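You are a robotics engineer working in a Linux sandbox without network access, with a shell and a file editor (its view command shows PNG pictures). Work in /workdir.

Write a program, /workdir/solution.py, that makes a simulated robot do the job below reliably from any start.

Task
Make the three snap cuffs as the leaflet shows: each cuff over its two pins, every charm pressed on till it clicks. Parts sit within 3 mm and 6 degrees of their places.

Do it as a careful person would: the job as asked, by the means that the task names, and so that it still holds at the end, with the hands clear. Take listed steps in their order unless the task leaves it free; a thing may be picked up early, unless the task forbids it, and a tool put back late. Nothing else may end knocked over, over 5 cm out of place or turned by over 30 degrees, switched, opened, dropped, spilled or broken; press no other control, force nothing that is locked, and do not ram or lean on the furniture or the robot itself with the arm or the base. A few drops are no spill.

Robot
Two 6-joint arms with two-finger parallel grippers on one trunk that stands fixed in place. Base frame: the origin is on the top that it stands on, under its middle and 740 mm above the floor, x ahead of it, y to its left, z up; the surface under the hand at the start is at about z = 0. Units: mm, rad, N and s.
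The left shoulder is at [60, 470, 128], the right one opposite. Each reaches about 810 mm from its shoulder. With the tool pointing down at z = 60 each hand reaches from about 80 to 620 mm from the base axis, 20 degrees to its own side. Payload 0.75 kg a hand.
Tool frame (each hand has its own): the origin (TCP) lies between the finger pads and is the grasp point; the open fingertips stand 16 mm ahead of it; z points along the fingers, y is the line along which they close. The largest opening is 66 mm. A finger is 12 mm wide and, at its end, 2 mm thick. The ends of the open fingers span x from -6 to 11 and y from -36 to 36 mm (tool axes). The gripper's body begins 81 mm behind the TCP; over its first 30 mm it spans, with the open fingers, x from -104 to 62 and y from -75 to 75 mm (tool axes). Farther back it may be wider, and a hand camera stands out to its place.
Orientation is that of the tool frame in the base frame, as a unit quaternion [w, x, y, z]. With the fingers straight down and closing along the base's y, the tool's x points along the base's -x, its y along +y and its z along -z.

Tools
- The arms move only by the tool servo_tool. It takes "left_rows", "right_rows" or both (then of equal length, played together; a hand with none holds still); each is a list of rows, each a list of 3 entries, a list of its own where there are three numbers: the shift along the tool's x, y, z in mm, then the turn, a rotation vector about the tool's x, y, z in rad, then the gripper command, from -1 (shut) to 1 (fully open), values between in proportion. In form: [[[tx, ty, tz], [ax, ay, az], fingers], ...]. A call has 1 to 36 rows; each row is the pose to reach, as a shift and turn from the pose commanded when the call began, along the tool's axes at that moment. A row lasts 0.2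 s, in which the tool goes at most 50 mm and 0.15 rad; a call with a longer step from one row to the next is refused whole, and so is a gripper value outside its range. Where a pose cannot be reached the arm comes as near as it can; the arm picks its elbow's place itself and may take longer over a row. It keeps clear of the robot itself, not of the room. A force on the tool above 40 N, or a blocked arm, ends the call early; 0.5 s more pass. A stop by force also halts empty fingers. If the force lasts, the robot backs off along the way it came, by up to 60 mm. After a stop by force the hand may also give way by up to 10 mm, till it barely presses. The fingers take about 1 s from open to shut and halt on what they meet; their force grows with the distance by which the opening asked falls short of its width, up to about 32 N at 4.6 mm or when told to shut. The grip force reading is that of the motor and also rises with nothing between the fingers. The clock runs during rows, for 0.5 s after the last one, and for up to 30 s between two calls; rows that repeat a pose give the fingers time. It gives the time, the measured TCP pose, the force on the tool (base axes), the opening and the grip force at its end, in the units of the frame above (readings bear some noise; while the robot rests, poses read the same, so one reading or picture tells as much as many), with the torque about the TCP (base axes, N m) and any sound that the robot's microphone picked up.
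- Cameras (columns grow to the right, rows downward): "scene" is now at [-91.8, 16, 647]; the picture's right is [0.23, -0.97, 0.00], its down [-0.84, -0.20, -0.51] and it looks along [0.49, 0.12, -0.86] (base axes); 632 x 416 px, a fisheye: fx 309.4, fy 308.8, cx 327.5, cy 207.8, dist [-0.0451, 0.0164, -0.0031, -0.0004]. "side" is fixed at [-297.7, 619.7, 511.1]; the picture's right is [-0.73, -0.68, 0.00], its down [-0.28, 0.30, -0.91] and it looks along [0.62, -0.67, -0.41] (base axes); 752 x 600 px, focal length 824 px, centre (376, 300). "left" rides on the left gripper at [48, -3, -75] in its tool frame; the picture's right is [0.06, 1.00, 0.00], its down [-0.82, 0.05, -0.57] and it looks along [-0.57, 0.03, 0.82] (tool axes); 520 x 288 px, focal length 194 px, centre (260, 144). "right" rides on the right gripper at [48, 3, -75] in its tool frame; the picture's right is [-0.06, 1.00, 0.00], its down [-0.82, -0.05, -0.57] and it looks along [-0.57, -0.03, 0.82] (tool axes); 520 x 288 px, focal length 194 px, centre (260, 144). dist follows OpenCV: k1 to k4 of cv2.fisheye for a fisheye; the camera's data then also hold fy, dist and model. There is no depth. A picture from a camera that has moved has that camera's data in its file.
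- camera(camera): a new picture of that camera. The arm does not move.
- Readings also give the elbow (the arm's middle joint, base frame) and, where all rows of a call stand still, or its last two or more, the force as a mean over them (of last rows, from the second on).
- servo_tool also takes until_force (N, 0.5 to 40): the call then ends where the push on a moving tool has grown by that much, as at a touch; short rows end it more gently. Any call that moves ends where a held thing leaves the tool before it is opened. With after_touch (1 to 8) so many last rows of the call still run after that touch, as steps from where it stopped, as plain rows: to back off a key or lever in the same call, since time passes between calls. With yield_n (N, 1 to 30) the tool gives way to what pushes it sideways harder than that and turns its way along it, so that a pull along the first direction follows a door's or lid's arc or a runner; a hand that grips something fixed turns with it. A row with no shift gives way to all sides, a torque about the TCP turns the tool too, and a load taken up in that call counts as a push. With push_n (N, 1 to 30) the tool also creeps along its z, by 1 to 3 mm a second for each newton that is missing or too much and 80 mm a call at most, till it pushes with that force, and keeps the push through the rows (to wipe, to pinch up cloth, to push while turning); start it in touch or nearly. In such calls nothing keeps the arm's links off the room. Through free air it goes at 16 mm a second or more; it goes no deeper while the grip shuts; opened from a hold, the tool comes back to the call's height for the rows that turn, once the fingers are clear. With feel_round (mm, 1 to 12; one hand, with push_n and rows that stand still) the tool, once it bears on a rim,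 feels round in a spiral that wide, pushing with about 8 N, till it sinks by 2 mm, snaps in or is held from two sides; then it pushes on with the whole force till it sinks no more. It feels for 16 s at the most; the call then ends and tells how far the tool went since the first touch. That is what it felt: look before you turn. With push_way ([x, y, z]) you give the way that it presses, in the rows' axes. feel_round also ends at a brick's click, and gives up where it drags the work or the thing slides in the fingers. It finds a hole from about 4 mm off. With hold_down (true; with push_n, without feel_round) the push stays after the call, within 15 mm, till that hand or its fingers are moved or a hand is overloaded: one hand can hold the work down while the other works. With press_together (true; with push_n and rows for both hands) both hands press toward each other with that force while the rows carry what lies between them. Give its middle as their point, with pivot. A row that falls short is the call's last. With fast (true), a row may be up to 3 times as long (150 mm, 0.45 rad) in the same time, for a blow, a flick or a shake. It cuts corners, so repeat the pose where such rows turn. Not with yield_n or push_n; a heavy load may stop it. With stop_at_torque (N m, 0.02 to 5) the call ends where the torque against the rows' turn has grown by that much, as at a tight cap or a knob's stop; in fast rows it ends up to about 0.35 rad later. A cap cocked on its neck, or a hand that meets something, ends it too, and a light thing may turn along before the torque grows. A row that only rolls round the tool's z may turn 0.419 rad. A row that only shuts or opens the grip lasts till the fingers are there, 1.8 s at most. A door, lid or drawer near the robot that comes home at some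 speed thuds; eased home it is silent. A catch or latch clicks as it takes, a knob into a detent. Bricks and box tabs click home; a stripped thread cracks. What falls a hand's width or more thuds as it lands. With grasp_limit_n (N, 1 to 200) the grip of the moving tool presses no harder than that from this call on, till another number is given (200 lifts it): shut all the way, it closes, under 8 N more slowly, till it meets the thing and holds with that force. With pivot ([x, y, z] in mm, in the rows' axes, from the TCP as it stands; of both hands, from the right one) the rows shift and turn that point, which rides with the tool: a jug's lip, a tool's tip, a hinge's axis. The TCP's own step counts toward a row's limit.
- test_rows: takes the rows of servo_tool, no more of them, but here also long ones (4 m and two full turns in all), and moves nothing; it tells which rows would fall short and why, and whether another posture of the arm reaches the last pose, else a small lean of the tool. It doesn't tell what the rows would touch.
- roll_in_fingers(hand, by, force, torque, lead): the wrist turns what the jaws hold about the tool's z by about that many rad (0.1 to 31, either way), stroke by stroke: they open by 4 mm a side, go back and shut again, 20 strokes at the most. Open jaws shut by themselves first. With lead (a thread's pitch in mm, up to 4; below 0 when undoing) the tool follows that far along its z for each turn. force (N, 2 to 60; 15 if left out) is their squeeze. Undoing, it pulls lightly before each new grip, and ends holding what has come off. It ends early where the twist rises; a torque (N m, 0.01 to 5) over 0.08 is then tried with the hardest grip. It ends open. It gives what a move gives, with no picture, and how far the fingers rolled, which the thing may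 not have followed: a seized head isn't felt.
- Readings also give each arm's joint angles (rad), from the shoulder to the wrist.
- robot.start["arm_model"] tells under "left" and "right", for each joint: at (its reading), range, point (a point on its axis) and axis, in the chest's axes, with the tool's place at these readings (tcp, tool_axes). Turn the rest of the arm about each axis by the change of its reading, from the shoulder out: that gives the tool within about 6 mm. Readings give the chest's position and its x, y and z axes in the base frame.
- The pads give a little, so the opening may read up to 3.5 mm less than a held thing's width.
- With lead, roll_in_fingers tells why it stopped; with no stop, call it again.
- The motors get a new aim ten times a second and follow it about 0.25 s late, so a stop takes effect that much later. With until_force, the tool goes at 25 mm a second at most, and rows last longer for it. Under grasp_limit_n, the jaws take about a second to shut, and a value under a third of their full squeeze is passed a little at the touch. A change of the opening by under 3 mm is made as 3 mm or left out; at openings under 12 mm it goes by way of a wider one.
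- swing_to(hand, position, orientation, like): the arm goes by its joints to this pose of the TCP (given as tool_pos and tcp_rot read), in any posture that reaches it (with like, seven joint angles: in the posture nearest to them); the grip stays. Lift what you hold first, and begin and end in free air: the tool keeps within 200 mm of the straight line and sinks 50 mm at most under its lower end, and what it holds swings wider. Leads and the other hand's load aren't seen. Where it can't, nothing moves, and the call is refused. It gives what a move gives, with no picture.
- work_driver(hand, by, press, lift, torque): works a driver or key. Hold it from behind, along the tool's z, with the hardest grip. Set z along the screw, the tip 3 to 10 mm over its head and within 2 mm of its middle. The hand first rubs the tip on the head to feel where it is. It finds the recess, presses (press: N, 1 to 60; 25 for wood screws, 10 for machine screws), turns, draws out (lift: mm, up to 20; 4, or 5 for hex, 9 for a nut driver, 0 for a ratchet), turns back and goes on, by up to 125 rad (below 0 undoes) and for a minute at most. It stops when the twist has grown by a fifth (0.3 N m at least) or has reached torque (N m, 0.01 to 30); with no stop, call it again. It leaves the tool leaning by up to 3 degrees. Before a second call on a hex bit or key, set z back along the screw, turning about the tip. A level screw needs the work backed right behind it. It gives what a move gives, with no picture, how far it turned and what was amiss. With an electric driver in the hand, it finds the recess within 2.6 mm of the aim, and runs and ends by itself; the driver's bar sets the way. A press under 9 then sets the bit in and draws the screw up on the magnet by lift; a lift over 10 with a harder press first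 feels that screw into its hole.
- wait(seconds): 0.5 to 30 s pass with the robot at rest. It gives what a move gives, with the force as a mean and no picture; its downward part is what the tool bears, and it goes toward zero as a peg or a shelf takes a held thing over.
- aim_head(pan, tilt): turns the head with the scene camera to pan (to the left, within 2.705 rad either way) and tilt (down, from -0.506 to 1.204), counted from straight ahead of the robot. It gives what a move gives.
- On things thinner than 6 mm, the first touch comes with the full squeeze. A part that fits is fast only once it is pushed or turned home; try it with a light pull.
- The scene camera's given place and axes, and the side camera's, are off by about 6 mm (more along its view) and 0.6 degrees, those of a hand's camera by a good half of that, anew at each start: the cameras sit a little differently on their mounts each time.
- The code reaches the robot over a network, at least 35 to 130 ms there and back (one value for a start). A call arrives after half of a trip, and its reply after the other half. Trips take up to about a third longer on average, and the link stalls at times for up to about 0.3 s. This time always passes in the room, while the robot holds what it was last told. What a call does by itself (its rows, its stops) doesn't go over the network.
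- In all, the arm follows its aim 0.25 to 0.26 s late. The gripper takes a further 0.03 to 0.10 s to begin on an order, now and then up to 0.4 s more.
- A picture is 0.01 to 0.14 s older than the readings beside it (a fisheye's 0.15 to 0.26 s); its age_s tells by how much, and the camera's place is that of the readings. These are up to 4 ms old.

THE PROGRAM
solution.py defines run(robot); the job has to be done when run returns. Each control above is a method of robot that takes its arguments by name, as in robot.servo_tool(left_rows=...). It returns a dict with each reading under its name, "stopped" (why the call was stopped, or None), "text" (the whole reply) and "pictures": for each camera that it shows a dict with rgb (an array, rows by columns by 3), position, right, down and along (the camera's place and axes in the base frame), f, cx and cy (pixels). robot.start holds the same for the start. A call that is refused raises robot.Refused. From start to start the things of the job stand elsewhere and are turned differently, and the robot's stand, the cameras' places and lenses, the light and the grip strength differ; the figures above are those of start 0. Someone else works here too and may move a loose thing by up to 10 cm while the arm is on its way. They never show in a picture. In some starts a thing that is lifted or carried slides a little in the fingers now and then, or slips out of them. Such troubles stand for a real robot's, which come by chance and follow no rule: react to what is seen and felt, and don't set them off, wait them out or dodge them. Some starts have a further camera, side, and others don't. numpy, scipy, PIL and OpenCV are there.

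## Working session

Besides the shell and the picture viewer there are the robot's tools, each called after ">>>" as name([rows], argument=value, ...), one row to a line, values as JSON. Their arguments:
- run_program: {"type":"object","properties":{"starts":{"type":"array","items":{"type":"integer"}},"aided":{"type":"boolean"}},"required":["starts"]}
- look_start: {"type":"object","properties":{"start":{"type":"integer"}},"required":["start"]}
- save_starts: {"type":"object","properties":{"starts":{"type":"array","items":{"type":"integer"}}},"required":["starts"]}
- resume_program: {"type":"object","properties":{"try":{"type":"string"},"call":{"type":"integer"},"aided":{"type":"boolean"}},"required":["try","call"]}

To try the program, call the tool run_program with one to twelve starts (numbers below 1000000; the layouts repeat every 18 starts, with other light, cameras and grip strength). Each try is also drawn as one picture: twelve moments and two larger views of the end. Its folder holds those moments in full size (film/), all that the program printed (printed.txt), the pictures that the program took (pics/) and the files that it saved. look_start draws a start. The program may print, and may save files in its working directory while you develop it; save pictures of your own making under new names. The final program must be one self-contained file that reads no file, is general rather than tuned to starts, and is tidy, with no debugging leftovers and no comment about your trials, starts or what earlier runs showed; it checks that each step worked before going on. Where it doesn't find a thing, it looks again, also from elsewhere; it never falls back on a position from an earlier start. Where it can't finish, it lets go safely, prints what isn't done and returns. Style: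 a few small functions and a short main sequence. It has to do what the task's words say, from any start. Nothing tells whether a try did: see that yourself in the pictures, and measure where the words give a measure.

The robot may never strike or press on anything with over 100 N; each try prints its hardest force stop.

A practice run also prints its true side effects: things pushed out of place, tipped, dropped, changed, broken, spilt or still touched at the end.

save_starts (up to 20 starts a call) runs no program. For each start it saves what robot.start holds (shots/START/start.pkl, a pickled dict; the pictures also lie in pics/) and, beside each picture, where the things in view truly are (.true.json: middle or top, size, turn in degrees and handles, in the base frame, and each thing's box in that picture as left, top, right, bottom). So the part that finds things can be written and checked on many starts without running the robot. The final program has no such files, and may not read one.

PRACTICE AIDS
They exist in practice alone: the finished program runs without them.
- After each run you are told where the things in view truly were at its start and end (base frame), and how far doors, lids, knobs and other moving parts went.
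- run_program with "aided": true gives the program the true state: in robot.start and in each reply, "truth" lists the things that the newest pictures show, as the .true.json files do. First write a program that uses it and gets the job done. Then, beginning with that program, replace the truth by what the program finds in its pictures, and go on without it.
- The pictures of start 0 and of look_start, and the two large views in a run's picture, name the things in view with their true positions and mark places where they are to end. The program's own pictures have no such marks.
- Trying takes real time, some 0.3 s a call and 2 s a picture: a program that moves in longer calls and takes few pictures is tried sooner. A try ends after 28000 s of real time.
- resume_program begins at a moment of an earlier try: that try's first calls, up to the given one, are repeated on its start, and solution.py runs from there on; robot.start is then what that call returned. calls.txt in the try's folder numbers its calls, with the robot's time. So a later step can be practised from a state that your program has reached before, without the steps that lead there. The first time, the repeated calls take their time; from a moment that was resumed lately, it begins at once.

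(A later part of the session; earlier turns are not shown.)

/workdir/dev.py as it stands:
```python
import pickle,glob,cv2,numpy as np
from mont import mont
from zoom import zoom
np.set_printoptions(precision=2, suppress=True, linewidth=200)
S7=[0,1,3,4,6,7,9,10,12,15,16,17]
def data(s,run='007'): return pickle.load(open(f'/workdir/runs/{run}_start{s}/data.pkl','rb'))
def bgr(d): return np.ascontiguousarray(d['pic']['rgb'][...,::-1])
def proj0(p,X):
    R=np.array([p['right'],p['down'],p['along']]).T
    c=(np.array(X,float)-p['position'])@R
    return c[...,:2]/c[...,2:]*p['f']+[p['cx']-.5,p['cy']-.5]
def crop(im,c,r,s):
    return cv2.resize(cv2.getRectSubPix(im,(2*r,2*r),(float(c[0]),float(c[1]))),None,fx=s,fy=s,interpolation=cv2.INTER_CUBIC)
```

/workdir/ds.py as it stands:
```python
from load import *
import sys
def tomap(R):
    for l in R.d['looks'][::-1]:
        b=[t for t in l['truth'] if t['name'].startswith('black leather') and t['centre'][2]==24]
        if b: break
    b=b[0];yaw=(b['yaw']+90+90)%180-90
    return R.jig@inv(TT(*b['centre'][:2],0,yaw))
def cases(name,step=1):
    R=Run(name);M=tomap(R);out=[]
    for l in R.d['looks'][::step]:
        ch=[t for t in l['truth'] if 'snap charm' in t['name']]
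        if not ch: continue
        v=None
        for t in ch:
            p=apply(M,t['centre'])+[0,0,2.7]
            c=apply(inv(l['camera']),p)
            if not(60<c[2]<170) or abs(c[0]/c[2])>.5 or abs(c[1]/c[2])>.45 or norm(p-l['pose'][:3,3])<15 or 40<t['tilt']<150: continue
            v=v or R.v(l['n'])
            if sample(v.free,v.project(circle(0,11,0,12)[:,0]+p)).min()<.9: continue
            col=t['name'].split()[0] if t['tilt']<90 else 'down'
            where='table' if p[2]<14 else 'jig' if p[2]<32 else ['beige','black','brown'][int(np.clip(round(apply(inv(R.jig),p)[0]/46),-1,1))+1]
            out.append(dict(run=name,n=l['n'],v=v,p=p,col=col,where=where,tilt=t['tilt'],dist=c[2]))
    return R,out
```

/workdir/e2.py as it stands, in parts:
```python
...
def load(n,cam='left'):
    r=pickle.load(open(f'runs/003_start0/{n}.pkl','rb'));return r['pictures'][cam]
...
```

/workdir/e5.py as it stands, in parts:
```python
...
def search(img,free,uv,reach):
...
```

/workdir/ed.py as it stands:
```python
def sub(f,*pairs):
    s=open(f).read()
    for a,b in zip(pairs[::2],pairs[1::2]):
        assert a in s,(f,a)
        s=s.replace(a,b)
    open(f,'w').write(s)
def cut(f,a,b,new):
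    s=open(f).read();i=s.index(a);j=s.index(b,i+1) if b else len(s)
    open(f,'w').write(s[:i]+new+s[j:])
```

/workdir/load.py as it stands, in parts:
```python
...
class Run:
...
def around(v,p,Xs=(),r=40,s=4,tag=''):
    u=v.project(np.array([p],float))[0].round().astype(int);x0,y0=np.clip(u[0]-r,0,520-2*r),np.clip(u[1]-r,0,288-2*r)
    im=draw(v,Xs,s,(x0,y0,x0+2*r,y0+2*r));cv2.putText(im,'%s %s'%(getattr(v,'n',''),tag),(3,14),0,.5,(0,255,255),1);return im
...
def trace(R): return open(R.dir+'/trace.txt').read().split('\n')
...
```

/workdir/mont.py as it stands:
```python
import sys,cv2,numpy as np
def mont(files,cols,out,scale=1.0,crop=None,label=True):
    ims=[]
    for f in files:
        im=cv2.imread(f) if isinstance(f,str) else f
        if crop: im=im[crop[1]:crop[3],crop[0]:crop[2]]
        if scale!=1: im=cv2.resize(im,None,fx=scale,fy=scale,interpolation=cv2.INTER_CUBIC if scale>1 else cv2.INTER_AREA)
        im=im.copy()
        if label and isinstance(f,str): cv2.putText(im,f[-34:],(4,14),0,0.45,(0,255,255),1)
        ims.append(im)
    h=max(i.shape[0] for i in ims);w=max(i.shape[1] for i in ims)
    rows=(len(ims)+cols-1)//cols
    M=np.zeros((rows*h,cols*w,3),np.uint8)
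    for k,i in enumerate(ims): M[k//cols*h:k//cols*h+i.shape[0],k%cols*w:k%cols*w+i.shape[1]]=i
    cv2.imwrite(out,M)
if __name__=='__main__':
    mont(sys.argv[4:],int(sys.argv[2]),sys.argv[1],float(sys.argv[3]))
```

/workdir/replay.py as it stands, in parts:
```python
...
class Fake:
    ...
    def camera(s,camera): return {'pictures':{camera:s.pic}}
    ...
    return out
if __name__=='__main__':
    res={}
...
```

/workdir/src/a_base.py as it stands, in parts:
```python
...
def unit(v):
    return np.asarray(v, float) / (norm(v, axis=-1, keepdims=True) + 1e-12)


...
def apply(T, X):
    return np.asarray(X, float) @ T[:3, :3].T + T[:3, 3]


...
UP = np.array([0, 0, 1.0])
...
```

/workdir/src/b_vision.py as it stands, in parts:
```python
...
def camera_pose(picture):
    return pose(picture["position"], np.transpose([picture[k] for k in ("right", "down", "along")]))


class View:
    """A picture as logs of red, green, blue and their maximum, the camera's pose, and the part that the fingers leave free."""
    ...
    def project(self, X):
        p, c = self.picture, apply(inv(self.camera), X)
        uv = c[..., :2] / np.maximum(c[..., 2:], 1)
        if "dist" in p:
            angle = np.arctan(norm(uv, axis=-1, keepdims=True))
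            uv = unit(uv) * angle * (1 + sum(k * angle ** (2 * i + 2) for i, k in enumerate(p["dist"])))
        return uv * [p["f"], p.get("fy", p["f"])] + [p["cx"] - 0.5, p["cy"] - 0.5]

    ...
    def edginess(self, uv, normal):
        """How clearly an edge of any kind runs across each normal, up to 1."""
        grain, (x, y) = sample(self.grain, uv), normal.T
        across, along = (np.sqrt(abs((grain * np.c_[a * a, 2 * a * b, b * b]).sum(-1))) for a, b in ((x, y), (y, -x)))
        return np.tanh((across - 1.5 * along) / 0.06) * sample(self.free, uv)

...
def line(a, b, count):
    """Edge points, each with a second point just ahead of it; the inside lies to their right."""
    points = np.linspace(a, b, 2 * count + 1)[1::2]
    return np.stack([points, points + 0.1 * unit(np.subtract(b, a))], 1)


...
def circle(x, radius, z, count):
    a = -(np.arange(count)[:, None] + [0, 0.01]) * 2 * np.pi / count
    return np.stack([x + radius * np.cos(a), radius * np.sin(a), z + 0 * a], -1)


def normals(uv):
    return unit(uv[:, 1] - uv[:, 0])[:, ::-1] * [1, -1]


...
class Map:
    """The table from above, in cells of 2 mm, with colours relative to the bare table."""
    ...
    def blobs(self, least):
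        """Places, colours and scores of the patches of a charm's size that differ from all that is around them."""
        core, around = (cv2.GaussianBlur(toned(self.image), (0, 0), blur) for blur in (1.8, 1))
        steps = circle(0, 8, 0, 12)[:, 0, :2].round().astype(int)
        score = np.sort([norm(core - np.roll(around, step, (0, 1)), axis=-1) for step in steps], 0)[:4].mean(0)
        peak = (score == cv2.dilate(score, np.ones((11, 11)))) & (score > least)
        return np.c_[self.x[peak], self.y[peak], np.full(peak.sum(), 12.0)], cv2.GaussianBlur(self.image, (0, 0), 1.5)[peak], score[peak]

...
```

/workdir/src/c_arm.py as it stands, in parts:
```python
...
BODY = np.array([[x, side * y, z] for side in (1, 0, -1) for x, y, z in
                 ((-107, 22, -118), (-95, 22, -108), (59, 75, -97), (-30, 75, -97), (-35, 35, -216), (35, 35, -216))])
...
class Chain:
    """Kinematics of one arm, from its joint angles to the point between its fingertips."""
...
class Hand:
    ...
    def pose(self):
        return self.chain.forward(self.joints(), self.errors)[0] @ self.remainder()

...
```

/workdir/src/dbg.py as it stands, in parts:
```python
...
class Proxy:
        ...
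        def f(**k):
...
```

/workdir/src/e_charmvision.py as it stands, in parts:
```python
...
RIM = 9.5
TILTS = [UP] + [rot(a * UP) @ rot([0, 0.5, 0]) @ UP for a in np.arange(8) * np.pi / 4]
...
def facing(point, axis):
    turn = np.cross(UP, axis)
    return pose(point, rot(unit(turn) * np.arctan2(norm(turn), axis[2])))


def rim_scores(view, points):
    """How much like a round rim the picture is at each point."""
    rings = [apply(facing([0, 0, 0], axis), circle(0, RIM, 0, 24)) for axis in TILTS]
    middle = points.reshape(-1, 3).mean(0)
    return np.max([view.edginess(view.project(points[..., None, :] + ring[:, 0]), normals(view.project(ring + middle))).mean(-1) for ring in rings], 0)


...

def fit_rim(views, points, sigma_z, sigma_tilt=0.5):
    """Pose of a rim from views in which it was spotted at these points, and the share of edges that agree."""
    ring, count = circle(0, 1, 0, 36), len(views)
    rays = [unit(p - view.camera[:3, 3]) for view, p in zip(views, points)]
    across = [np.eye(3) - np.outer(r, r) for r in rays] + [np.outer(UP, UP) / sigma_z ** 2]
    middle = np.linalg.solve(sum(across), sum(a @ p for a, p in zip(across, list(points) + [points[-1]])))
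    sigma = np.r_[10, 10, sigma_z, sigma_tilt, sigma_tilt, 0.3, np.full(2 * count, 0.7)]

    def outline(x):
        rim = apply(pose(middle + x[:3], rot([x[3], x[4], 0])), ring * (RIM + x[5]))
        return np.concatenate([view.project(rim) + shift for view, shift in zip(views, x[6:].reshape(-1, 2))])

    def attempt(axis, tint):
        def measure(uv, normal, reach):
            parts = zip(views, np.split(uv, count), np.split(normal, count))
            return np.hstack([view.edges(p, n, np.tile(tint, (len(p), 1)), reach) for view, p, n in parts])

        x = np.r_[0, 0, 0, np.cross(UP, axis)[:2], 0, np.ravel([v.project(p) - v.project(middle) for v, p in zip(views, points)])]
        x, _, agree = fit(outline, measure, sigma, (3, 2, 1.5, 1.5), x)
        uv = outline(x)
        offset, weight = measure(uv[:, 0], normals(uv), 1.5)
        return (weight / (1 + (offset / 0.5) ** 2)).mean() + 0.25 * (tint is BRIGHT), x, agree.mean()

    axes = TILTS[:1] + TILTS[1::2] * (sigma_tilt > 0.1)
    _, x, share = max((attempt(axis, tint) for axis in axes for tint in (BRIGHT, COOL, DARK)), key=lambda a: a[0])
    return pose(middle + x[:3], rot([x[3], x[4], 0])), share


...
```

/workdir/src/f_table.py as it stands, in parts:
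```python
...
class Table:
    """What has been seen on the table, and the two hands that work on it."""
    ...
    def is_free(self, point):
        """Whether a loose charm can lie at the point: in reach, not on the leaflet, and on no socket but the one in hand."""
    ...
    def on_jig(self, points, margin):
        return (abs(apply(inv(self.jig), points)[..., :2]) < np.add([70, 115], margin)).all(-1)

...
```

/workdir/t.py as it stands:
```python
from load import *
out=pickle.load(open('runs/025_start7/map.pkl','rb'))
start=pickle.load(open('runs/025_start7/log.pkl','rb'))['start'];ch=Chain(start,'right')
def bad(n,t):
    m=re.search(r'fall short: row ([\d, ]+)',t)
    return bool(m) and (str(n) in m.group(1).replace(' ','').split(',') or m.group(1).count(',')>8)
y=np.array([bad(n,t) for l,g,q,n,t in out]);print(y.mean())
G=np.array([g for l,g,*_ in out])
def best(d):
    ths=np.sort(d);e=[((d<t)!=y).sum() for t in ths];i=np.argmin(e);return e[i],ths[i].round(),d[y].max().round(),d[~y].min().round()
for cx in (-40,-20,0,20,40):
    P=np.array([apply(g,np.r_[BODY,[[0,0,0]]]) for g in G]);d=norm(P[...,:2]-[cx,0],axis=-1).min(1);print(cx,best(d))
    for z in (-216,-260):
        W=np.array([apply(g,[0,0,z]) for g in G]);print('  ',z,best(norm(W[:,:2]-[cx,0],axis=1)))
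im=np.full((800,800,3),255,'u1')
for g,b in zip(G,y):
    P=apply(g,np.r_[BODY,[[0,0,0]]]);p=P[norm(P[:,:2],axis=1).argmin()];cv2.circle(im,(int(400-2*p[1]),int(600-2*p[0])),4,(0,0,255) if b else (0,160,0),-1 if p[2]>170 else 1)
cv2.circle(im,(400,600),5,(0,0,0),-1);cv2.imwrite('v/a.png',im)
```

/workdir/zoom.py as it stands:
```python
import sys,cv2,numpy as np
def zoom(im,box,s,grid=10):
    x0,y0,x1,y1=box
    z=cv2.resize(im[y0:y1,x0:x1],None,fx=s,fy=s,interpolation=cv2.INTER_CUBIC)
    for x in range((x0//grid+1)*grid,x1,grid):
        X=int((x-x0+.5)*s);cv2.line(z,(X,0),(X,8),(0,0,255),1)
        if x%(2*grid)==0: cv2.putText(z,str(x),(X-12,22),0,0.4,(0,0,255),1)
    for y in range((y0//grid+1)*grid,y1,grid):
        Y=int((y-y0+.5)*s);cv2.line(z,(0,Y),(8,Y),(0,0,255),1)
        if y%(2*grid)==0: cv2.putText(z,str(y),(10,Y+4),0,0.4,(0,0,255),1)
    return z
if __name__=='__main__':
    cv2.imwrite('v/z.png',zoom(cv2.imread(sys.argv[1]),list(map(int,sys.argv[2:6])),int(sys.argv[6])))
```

View /workdir/v/a.png

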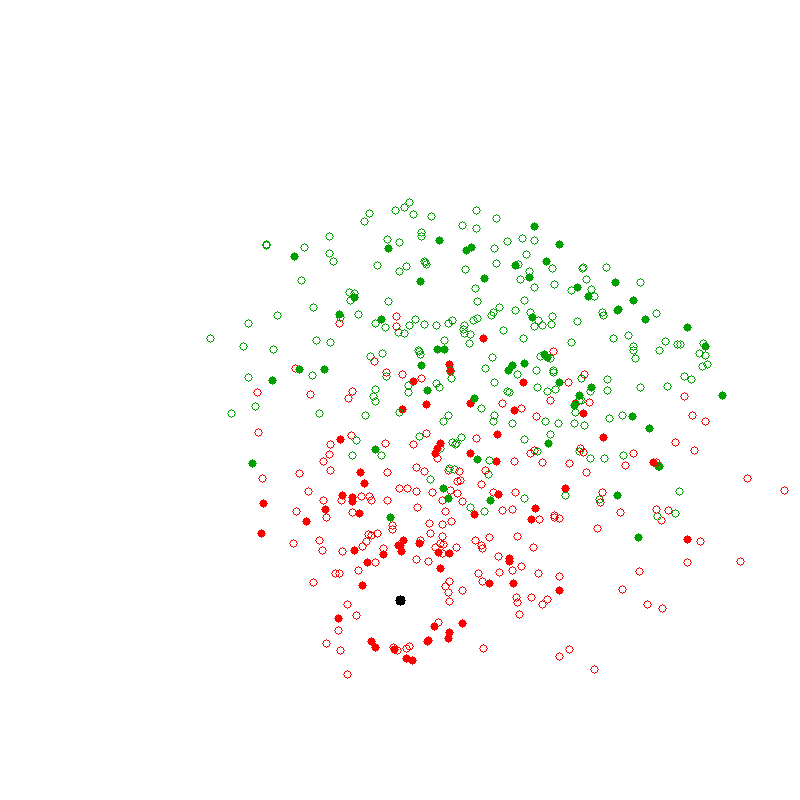

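```bash
cd /workdir; cat >> t.py <<'E'
im=np.full((700,1400,3),255,'u1')
for g,b in zip(G,y):
    p=apply(g,[0,0,-216]);cv2.circle(im,(int(400-1.2*p[1]),int(500-1.2*p[0])),4,(0,0,255) if b else (0,160,0),-1)
    P=apply(g,np.r_[BODY,[[0,0,0]]]);p=P[P[:,0].argmin()];cv2.circle(im,(int(1000-1.2*p[1]),int(500-1.2*p[0])),4,(0,0,255) if b else (0,160,0),-1)
for c in(400,1000):
    cv2.circle(im,(c,500),5,(0,0,0),-1)
    for x in(100,200): cv2.line(im,(c-300,int(500-1.2*x)),(c+300,int(500-1.2*x)),(200,200,200))
cv2.imwrite('v/a.png',im)
E
python t.py >/dev/null
```

```text
(no output)
```

View /workdir/v/a.png

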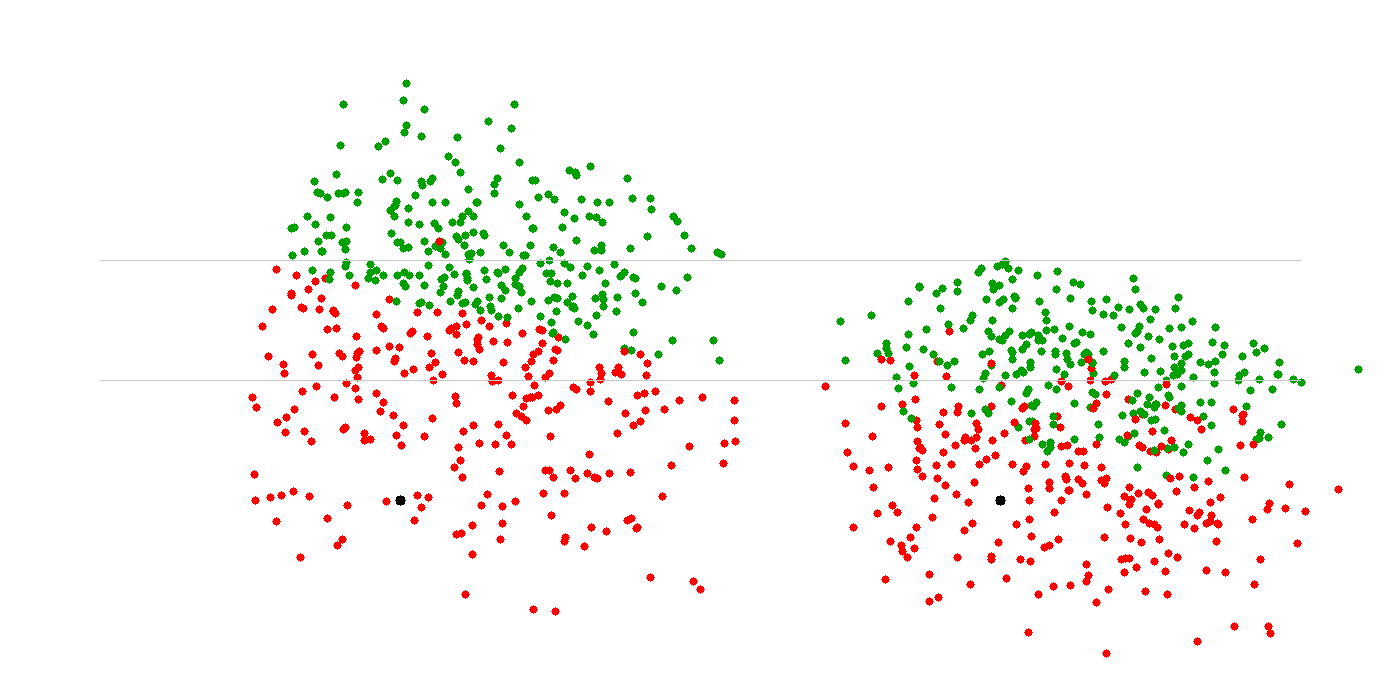

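```bash
cd /workdir; cat >> t.py <<'E'
q0=np.array([q[0] for l,g,q,*_ in out]);print(np.sort(q0[y])[:12].round(3),np.sort(q0[~y])[-12:].round(3));print(ch.axes[0],Chain(start,'left').axes[0])
i=np.where(y)[0][np.argsort(q0[y])[:2]]
for k in i: print(out[k][0],out[k][1][:3,3],out[k][2],out[k][4])
E
python t.py | tail -7
```

```text
40 (np.int64(101), np.float64(83.0), np.float64(193.0), np.float64(5.0))
   -216 (np.int64(92), np.float64(138.0), np.float64(282.0), np.float64(125.0))
   -260 (np.int64(101), np.float64(157.0), np.float64(300.0), np.float64(104.0))
[1.23 1.35 1.35 1.35 1.35 1.35 1.35 1.35 1.35 1.35 1.35 1.35] [1.33 1.33 1.33 1.34 1.34 1.34 1.34 1.34 1.34 1.35 1.35 1.35]
[0. 0. 1.] [ 0.  0. -1.]
-24 [141.39 -80.21  31.94] [ 1.23  0.49  1.55  0.25  1.45 -2.56] right hand would fall short: row 11 (row 11: the arm would meet the robot's body; short by 12.0 mm and 3.019 rad; another posture of the arm reaches the last pose)
30 [ 64.39 -23.83  57.92] [1.35 0.57 1.36 0.45 1.5  0.94] right hand would fall short: row 5 (row 5: the arm would meet the robot's body; short by 4.0 mm and 0.0 rad; no clear posture reaches the last pose from here; it does with the tool turned by [-0.209, 0.122, 0.087] rad about the base axes)
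```

```bash
cd /workdir; cat > t.py <<'E'
from ds import *
import json
def scene(f):
    j=json.load(open(f[:-4]+'.json'));return j
print(scene('runs/023_start9/pics/000_scene.png'))
E
python t.py; ls runs/023_start9/pics | grep scene; grep -n "def " dev.py
```

```text
{'position': [-105.6, 20.1, 636.7], 'right': [0.3471, -0.9378, 0.0], 'down': [-0.8741, -0.3235, -0.3624], 'along': [0.3398, 0.1258, -0.932], 'f': 309.4, 'cx': 327.5, 'cy': 207.8, 'fy': 308.8, 'dist': [-0.0451, 0.0164, -0.0031, -0.0004], 'model': 'fisheye', 'age_s': 0.212}
000_scene.json
000_scene.png
008_scene.json
008_scene.png
1105_scene.json
1105_scene.png
1292_scene.json
1292_scene.png
1403_scene.json
1403_scene.png
1585_scene.json
1585_scene.png
1878_scene.json
1878_scene.png
1968_scene.json
1968_scene.png
201_scene.json
201_scene.png
2109_scene.json
2109_scene.png
6:def data(s,run='007'): return pickle.load(open(f'/workdir/runs/{run}_start{s}/data.pkl','rb'))
7:def bgr(d): return np.ascontiguousarray(d['pic']['rgb'][...,::-1])
8:def proj0(p,X):
12:def crop(im,c,r,s):
```

```bash
cd /workdir; cat >> ds.py <<'E'
import json
def scenes(name):
    R=Run(name);out=[]
    ns=[int(l.split()[0]) for l in trace(R) if 'survey ->' in l]
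    fs=sorted((f for f in glob.glob(R.dir+'/pics/*_scene.png') if '/000_' not in f),key=lambda f:int(f.split('/')[-1].split('_')[0]))
    for n,f in zip(ns,fs):
        p=dict(json.load(open(f[:-4]+'.json')),rgb=np.array(Image.open(f).convert('RGB')));v=View(p,camera_pose(p));v.n=n
        v.truth=next((l['truth'] for l in R.d['looks'] if l['n']>n),R.d['looks'][-1]['truth']);out.append(v)
    return R,out
def faketable(R):
    t=Table.__new__(Table);t.jig=R.jig;t.leaflet=R.d['leaflet'];t.cuffs={};t.laid=[];t.charms=[];t.socket=np.zeros(3);return t
E
cat > t.py <<'E'
from ds import *
for s in (4,7,9,16):
    R,vs=scenes('023_start%d'%s);M=tomap(R);t=faketable(R)
    for v in vs[1:4:2]:
        P,tone,sc=Map(v,10).blobs(0.08);ok=np.array([t.is_free(p) and not t.on_jig(p,12) for p in P]);P,sc=P[ok],sc[ok]
        true=np.zeros(len(P),bool);txt=''
        for c in v.truth:
            if 'snap charm' in c['name'] and c['centre'][2]<20:
                d=norm(P[:,:2]-apply(M,c['centre'])[:2],axis=1);true|=d<16
                if c['tilt']>60 or 'white' in c['name']: txt+=' %s%d:%.2f'%(c['name'][0],c['tilt'],sc[d.argmin()] if d.min()<16 else 0)
        print(s,v.n,txt,'| false',np.sort(sc[~true])[::-1][:12],(~true).sum())
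R,vs=scenes('023_start9');cv2.imwrite('v/a.png',cv2.resize(vs[3].picture['rgb'][...,::-1],None,fx=2,fy=2,interpolation=cv2.INTER_CUBIC))
E
python t.py
```

```text
4 134  w0:0.70 w0:0.74 p180:0.61 | false [0.68 0.64 0.32 0.31 0.29 0.27 0.26 0.25 0.25 0.24 0.24 0.24] 60
7 131  w0:0.75 w0:0.93 g180:0.22 | false [0.22 0.21 0.21 0.2  0.2  0.2  0.2  0.2  0.19 0.19 0.19 0.19] 52
7 911  r180:0.00 g180:0.24 | false [0.22 0.21 0.21 0.21 0.2  0.2  0.2  0.19 0.19 0.18 0.18 0.18] 52
9 170  r180:0.71 w0:0.98 w180:0.96 | false [0.28 0.25 0.25 0.24 0.24 0.23 0.23 0.22 0.21 0.21 0.2  0.2 ] 44
9 1236  r180:0.15 | false [0.28 0.25 0.24 0.24 0.23 0.23 0.22 0.22 0.21 0.21 0.2  0.2 ] 40
16 156  w0:0.67 w0:0.88 p180:0.36 | false [0.42 0.35 0.32 0.32 0.31 0.29 0.28 0.28 0.28 0.27 0.26 0.26] 41
16 860  p180:0.30 | false [0.43 0.34 0.31 0.3  0.3  0.28 0.28 0.28 0.28 0.27 0.26 0.26] 42
```

View /workdir/v/a.png

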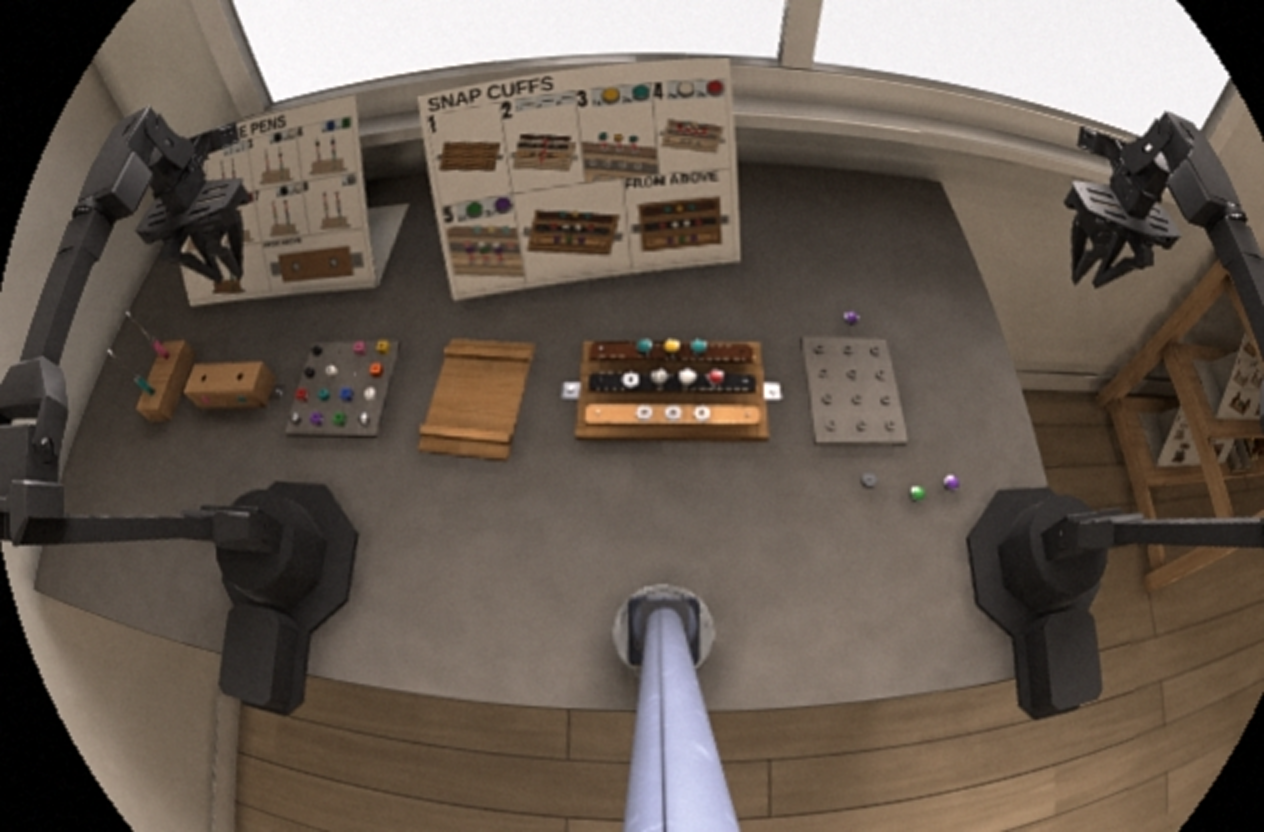

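```bash
cd /workdir; cp -r src src_old2; python - <<'E'
from ed import *
cut('src/e_charmvision.py','def rim_scores','def fit_rim','''def lying(eye):
    """Poses and outlines of a charm that lies on a face."""
    return [(facing([0, 0, 0], axis), circle(0, RIM, 0, 24)) for axis in TILTS]


def standing(eye):
    """Poses and outlines of a charm that stands on its edge, as seen from the eye."""
    shapes, ring = [], circle(0, RIM, 0, 24)
    for a in np.arctan2(eye[1], eye[0]) + np.radians(np.arange(-85, 90, 10)):
        T = facing([0, 0, 0], [np.cos(a), np.sin(a), 0])
        side = RIM * unit(np.cross(eye @ T[:3, :3], UP))
        back = ring[apply(T, ring[:, 0]) @ eye > 0] - 6 * UP
        shapes.append((T, np.concatenate([ring, back, line(side, side - 6 * UP, 6), line(-side, -side - 6 * UP, 6)])))
    return shapes


def spot(view, point, reach, shapes=lying, least=0.58, step=1.0):
    """Frames of the charms within reach of a point, taken to be at its height; the nearest comes first."""
    steps = np.arange(-reach, reach + 0.1, step)
    grid = np.stack(np.meshgrid(steps, steps, [0]), -1)[:, :, 0] + point
    frames, outlines = zip(*((T, apply(T, outline)) for T, outline in shapes(view.camera[:3, 3] - point)))
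    scores = [view.edginess(view.project(grid[..., None, :] + o[:, 0]), normals(view.project(o + point))).mean(-1) for o in outlines]
    score = cv2.GaussianBlur(np.max(scores, 0), (0, 0), 0.6 / step)
    peaks = (score == cv2.dilate(score, np.ones((int(21 / step),) * 2))) & (score > least)
    return sorted((pose(p, frames[i]) for p, i in zip(grid[peaks], np.argmax(scores, 0)[peaks])), key=lambda T: norm(T[:3, 3] - point))


''')
E
cat > t.py <<'E'
from ds import *
def peak(v,p,reach,shapes,step=1.):
    r=spot(v,p,reach,shapes,0.05,step)
    out=[]
    for T in r:
        sh=[o for F,o in shapes(v.camera[:3,3]-p) if norm(F[:3,:3]-T[:3,:3])<1e-6][0];o=apply(T,sh)
        uv=v.project(o);out.append((v.edginess(uv[:,0],normals(uv)).mean(),T,o))
    return max(out,key=lambda a:a[0]) if out else (0,pose(p),None)
if __name__=='__main__':
  R=Run('023_start7');ims=[]
  for n in (1444,1449):
    t=time.time();s,T,o=peak(R.v(n),np.array([209,-181,9.5]),22,standing);print(s,T[:3,3],T[:3,2],time.time()-t);ims.append(around(R.v(n),T[:3,3],[o],r=30,s=4,tag='%.2f'%s))
  F=[]
  for s in (0,4,14,7,9,16):
    R=Run('023_start%d'%s)
    for l in R.d['looks'][20::9]:
        v=R.v(l['n']);cam=l['camera'];p=l['pose'][:3,3]+l['pose'][:3,2]*(9.5-l['pose'][2,3])/l['pose'][2,2]
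        sc,T,o=peak(v,p,22,standing);F.append((sc,v,T,o))
  F.sort(key=lambda a:-a[0]);print(np.array([f[0] for f in F]))
  ims+=[around(v,T[:3,3],[o],r=30,s=4,tag='%.2f'%s) for s,v,T,o in F[:10]]
  grid(ims,6)
E
cp t.py pk.py; time python t.py
```

```text
0.4036311562347337 [ 209.  -180.     9.5] [-0.33  0.94  0.  ] 0.25206542015075684
0.3997120108745455 [ 211.  -185.     9.5] [ 0.39 -0.92  0.  ] 0.21867632865905762
[0.81 0.76 0.71 0.7  0.69 0.68 0.67 0.62 0.62 0.61 0.59 0.59 0.59 0.59 0.56 0.53 0.53 0.51 0.51 0.51 0.5  0.49 0.49 0.46 0.45 0.45 0.45 0.44 0.44 0.43 0.42 0.41 0.39 0.39 0.39 0.38 0.38 0.38 0.38
 0.38 0.37 0.37 0.37 0.36 0.36 0.36 0.36 0.36 0.36 0.36 0.36 0.35 0.34 0.34 0.34 0.34 0.34 0.33 0.33 0.33 0.32 0.32 0.32 0.31 0.31 0.31 0.31 0.3  0.3  0.3  0.29 0.29 0.29 0.29 0.28 0.28 0.27 0.26
 0.26 0.26 0.25 0.24 0.24 0.24 0.24 0.23 0.23 0.23 0.22 0.21 0.21 0.2  0.19 0.18 0.18 0.17 0.15 0.14 0.13 0.11 0.   0.   0.   0.   0.   0.   0.   0.   0.   0.   0.   0.  ]
real	0m27.568s
user	0m26.162s
sys	0m0.597s
```

View /workdir/v/a.png

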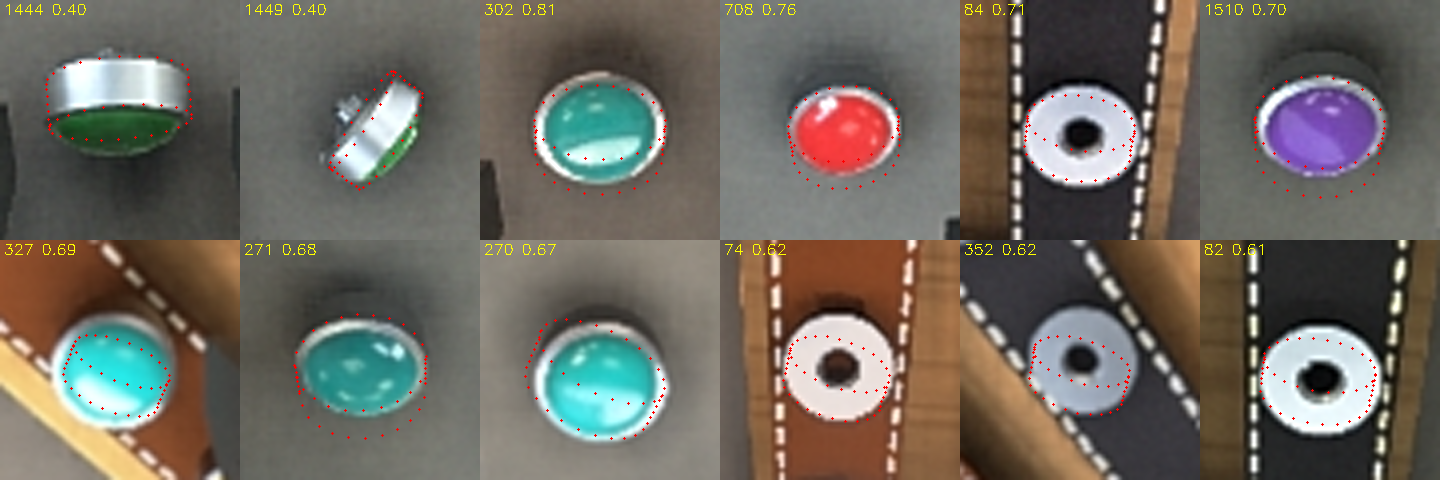

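```bash
cd /workdir; cat > t.py <<'E'
from pk import *
def blob(v,p,reach=22):
    P,tone,sc=Map(v,12).blobs(0.1);d=norm(P[:,:2]-p[:2],axis=1);k=d<reach*1.2
    return (sc[k].max(),P[k][sc[k].argmax()]) if k.any() else (0,p)
R=Run('023_start7');ims=[]
for n in (1444,1449): print(blob(R.v(n),np.array([209,-181,9.5])))
F=[]
for s in (0,4,14,7,9,16):
    R=Run('023_start%d'%s);t=faketable(R);L=trace(R);seen=[]
    for i,l in enumerate(L):
        m=re.search(r'spot -> v(\d+) \[\] ',l)
        if m:
            pl=[x for x in L[i-40:i] if 'inspect [' in x]
            if not pl: continue
            p=np.array(re.search(r'inspect \[(.*?)\]',pl[-1]).group(1).split(),float)
            if t.on_jig(p,8) or any(norm(p-q)<6 for q in seen): continue
            seen.append(p);v=R.v(int(m.group(1)));b,q=blob(v,p);sc,T,o=peak(v,q*[1,1,0]+[0,0,9.5],6,standing);F.append((b,sc,v,T,o))
F.sort(key=lambda a:-a[0]);print(np.array([f[:2] for f in F]).T)
grid([around(v,T[:3,3],[o],r=40,s=3,tag='%.2f %.2f'%(b,s)) for b,s,v,T,o in F[:12]],6)
E
time python t.py
```

```text
(np.float32(0.2962066), array([ 210., -180.,   12.]))
(np.float32(0.35966718), array([ 210., -182.,   12.]))
[]Traceback (most recent call last):
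  File "/workdir/t.py", line 19, in <module>
    grid([around(v,T[:3,3],[o],r=40,s=3,tag='%.2f %.2f'%(b,s)) for b,s,v,T,o in F[:12]],6)
    ~~~~^^^^^^^^^^^^^^^^^^^^^^^^^^^^^^^^^^^^^^^^^^^^^^^^^^^^^^^^^^^^^^^^^^^^^^^^^^^^^^^^^^
  File "/workdir/load.py", line 35, in grid
    ims=list(ims);ims+=[ims[0]*0]*(-len(ims)%n);cv2.imwrite(path,np.vstack([np.hstack(ims[i:i+n]) for i in range(0,len(ims),n)]))
                        ~~~^^^
IndexError: list index out of range

real	0m0.983s
user	0m0.939s
sys	0m0.127s
```

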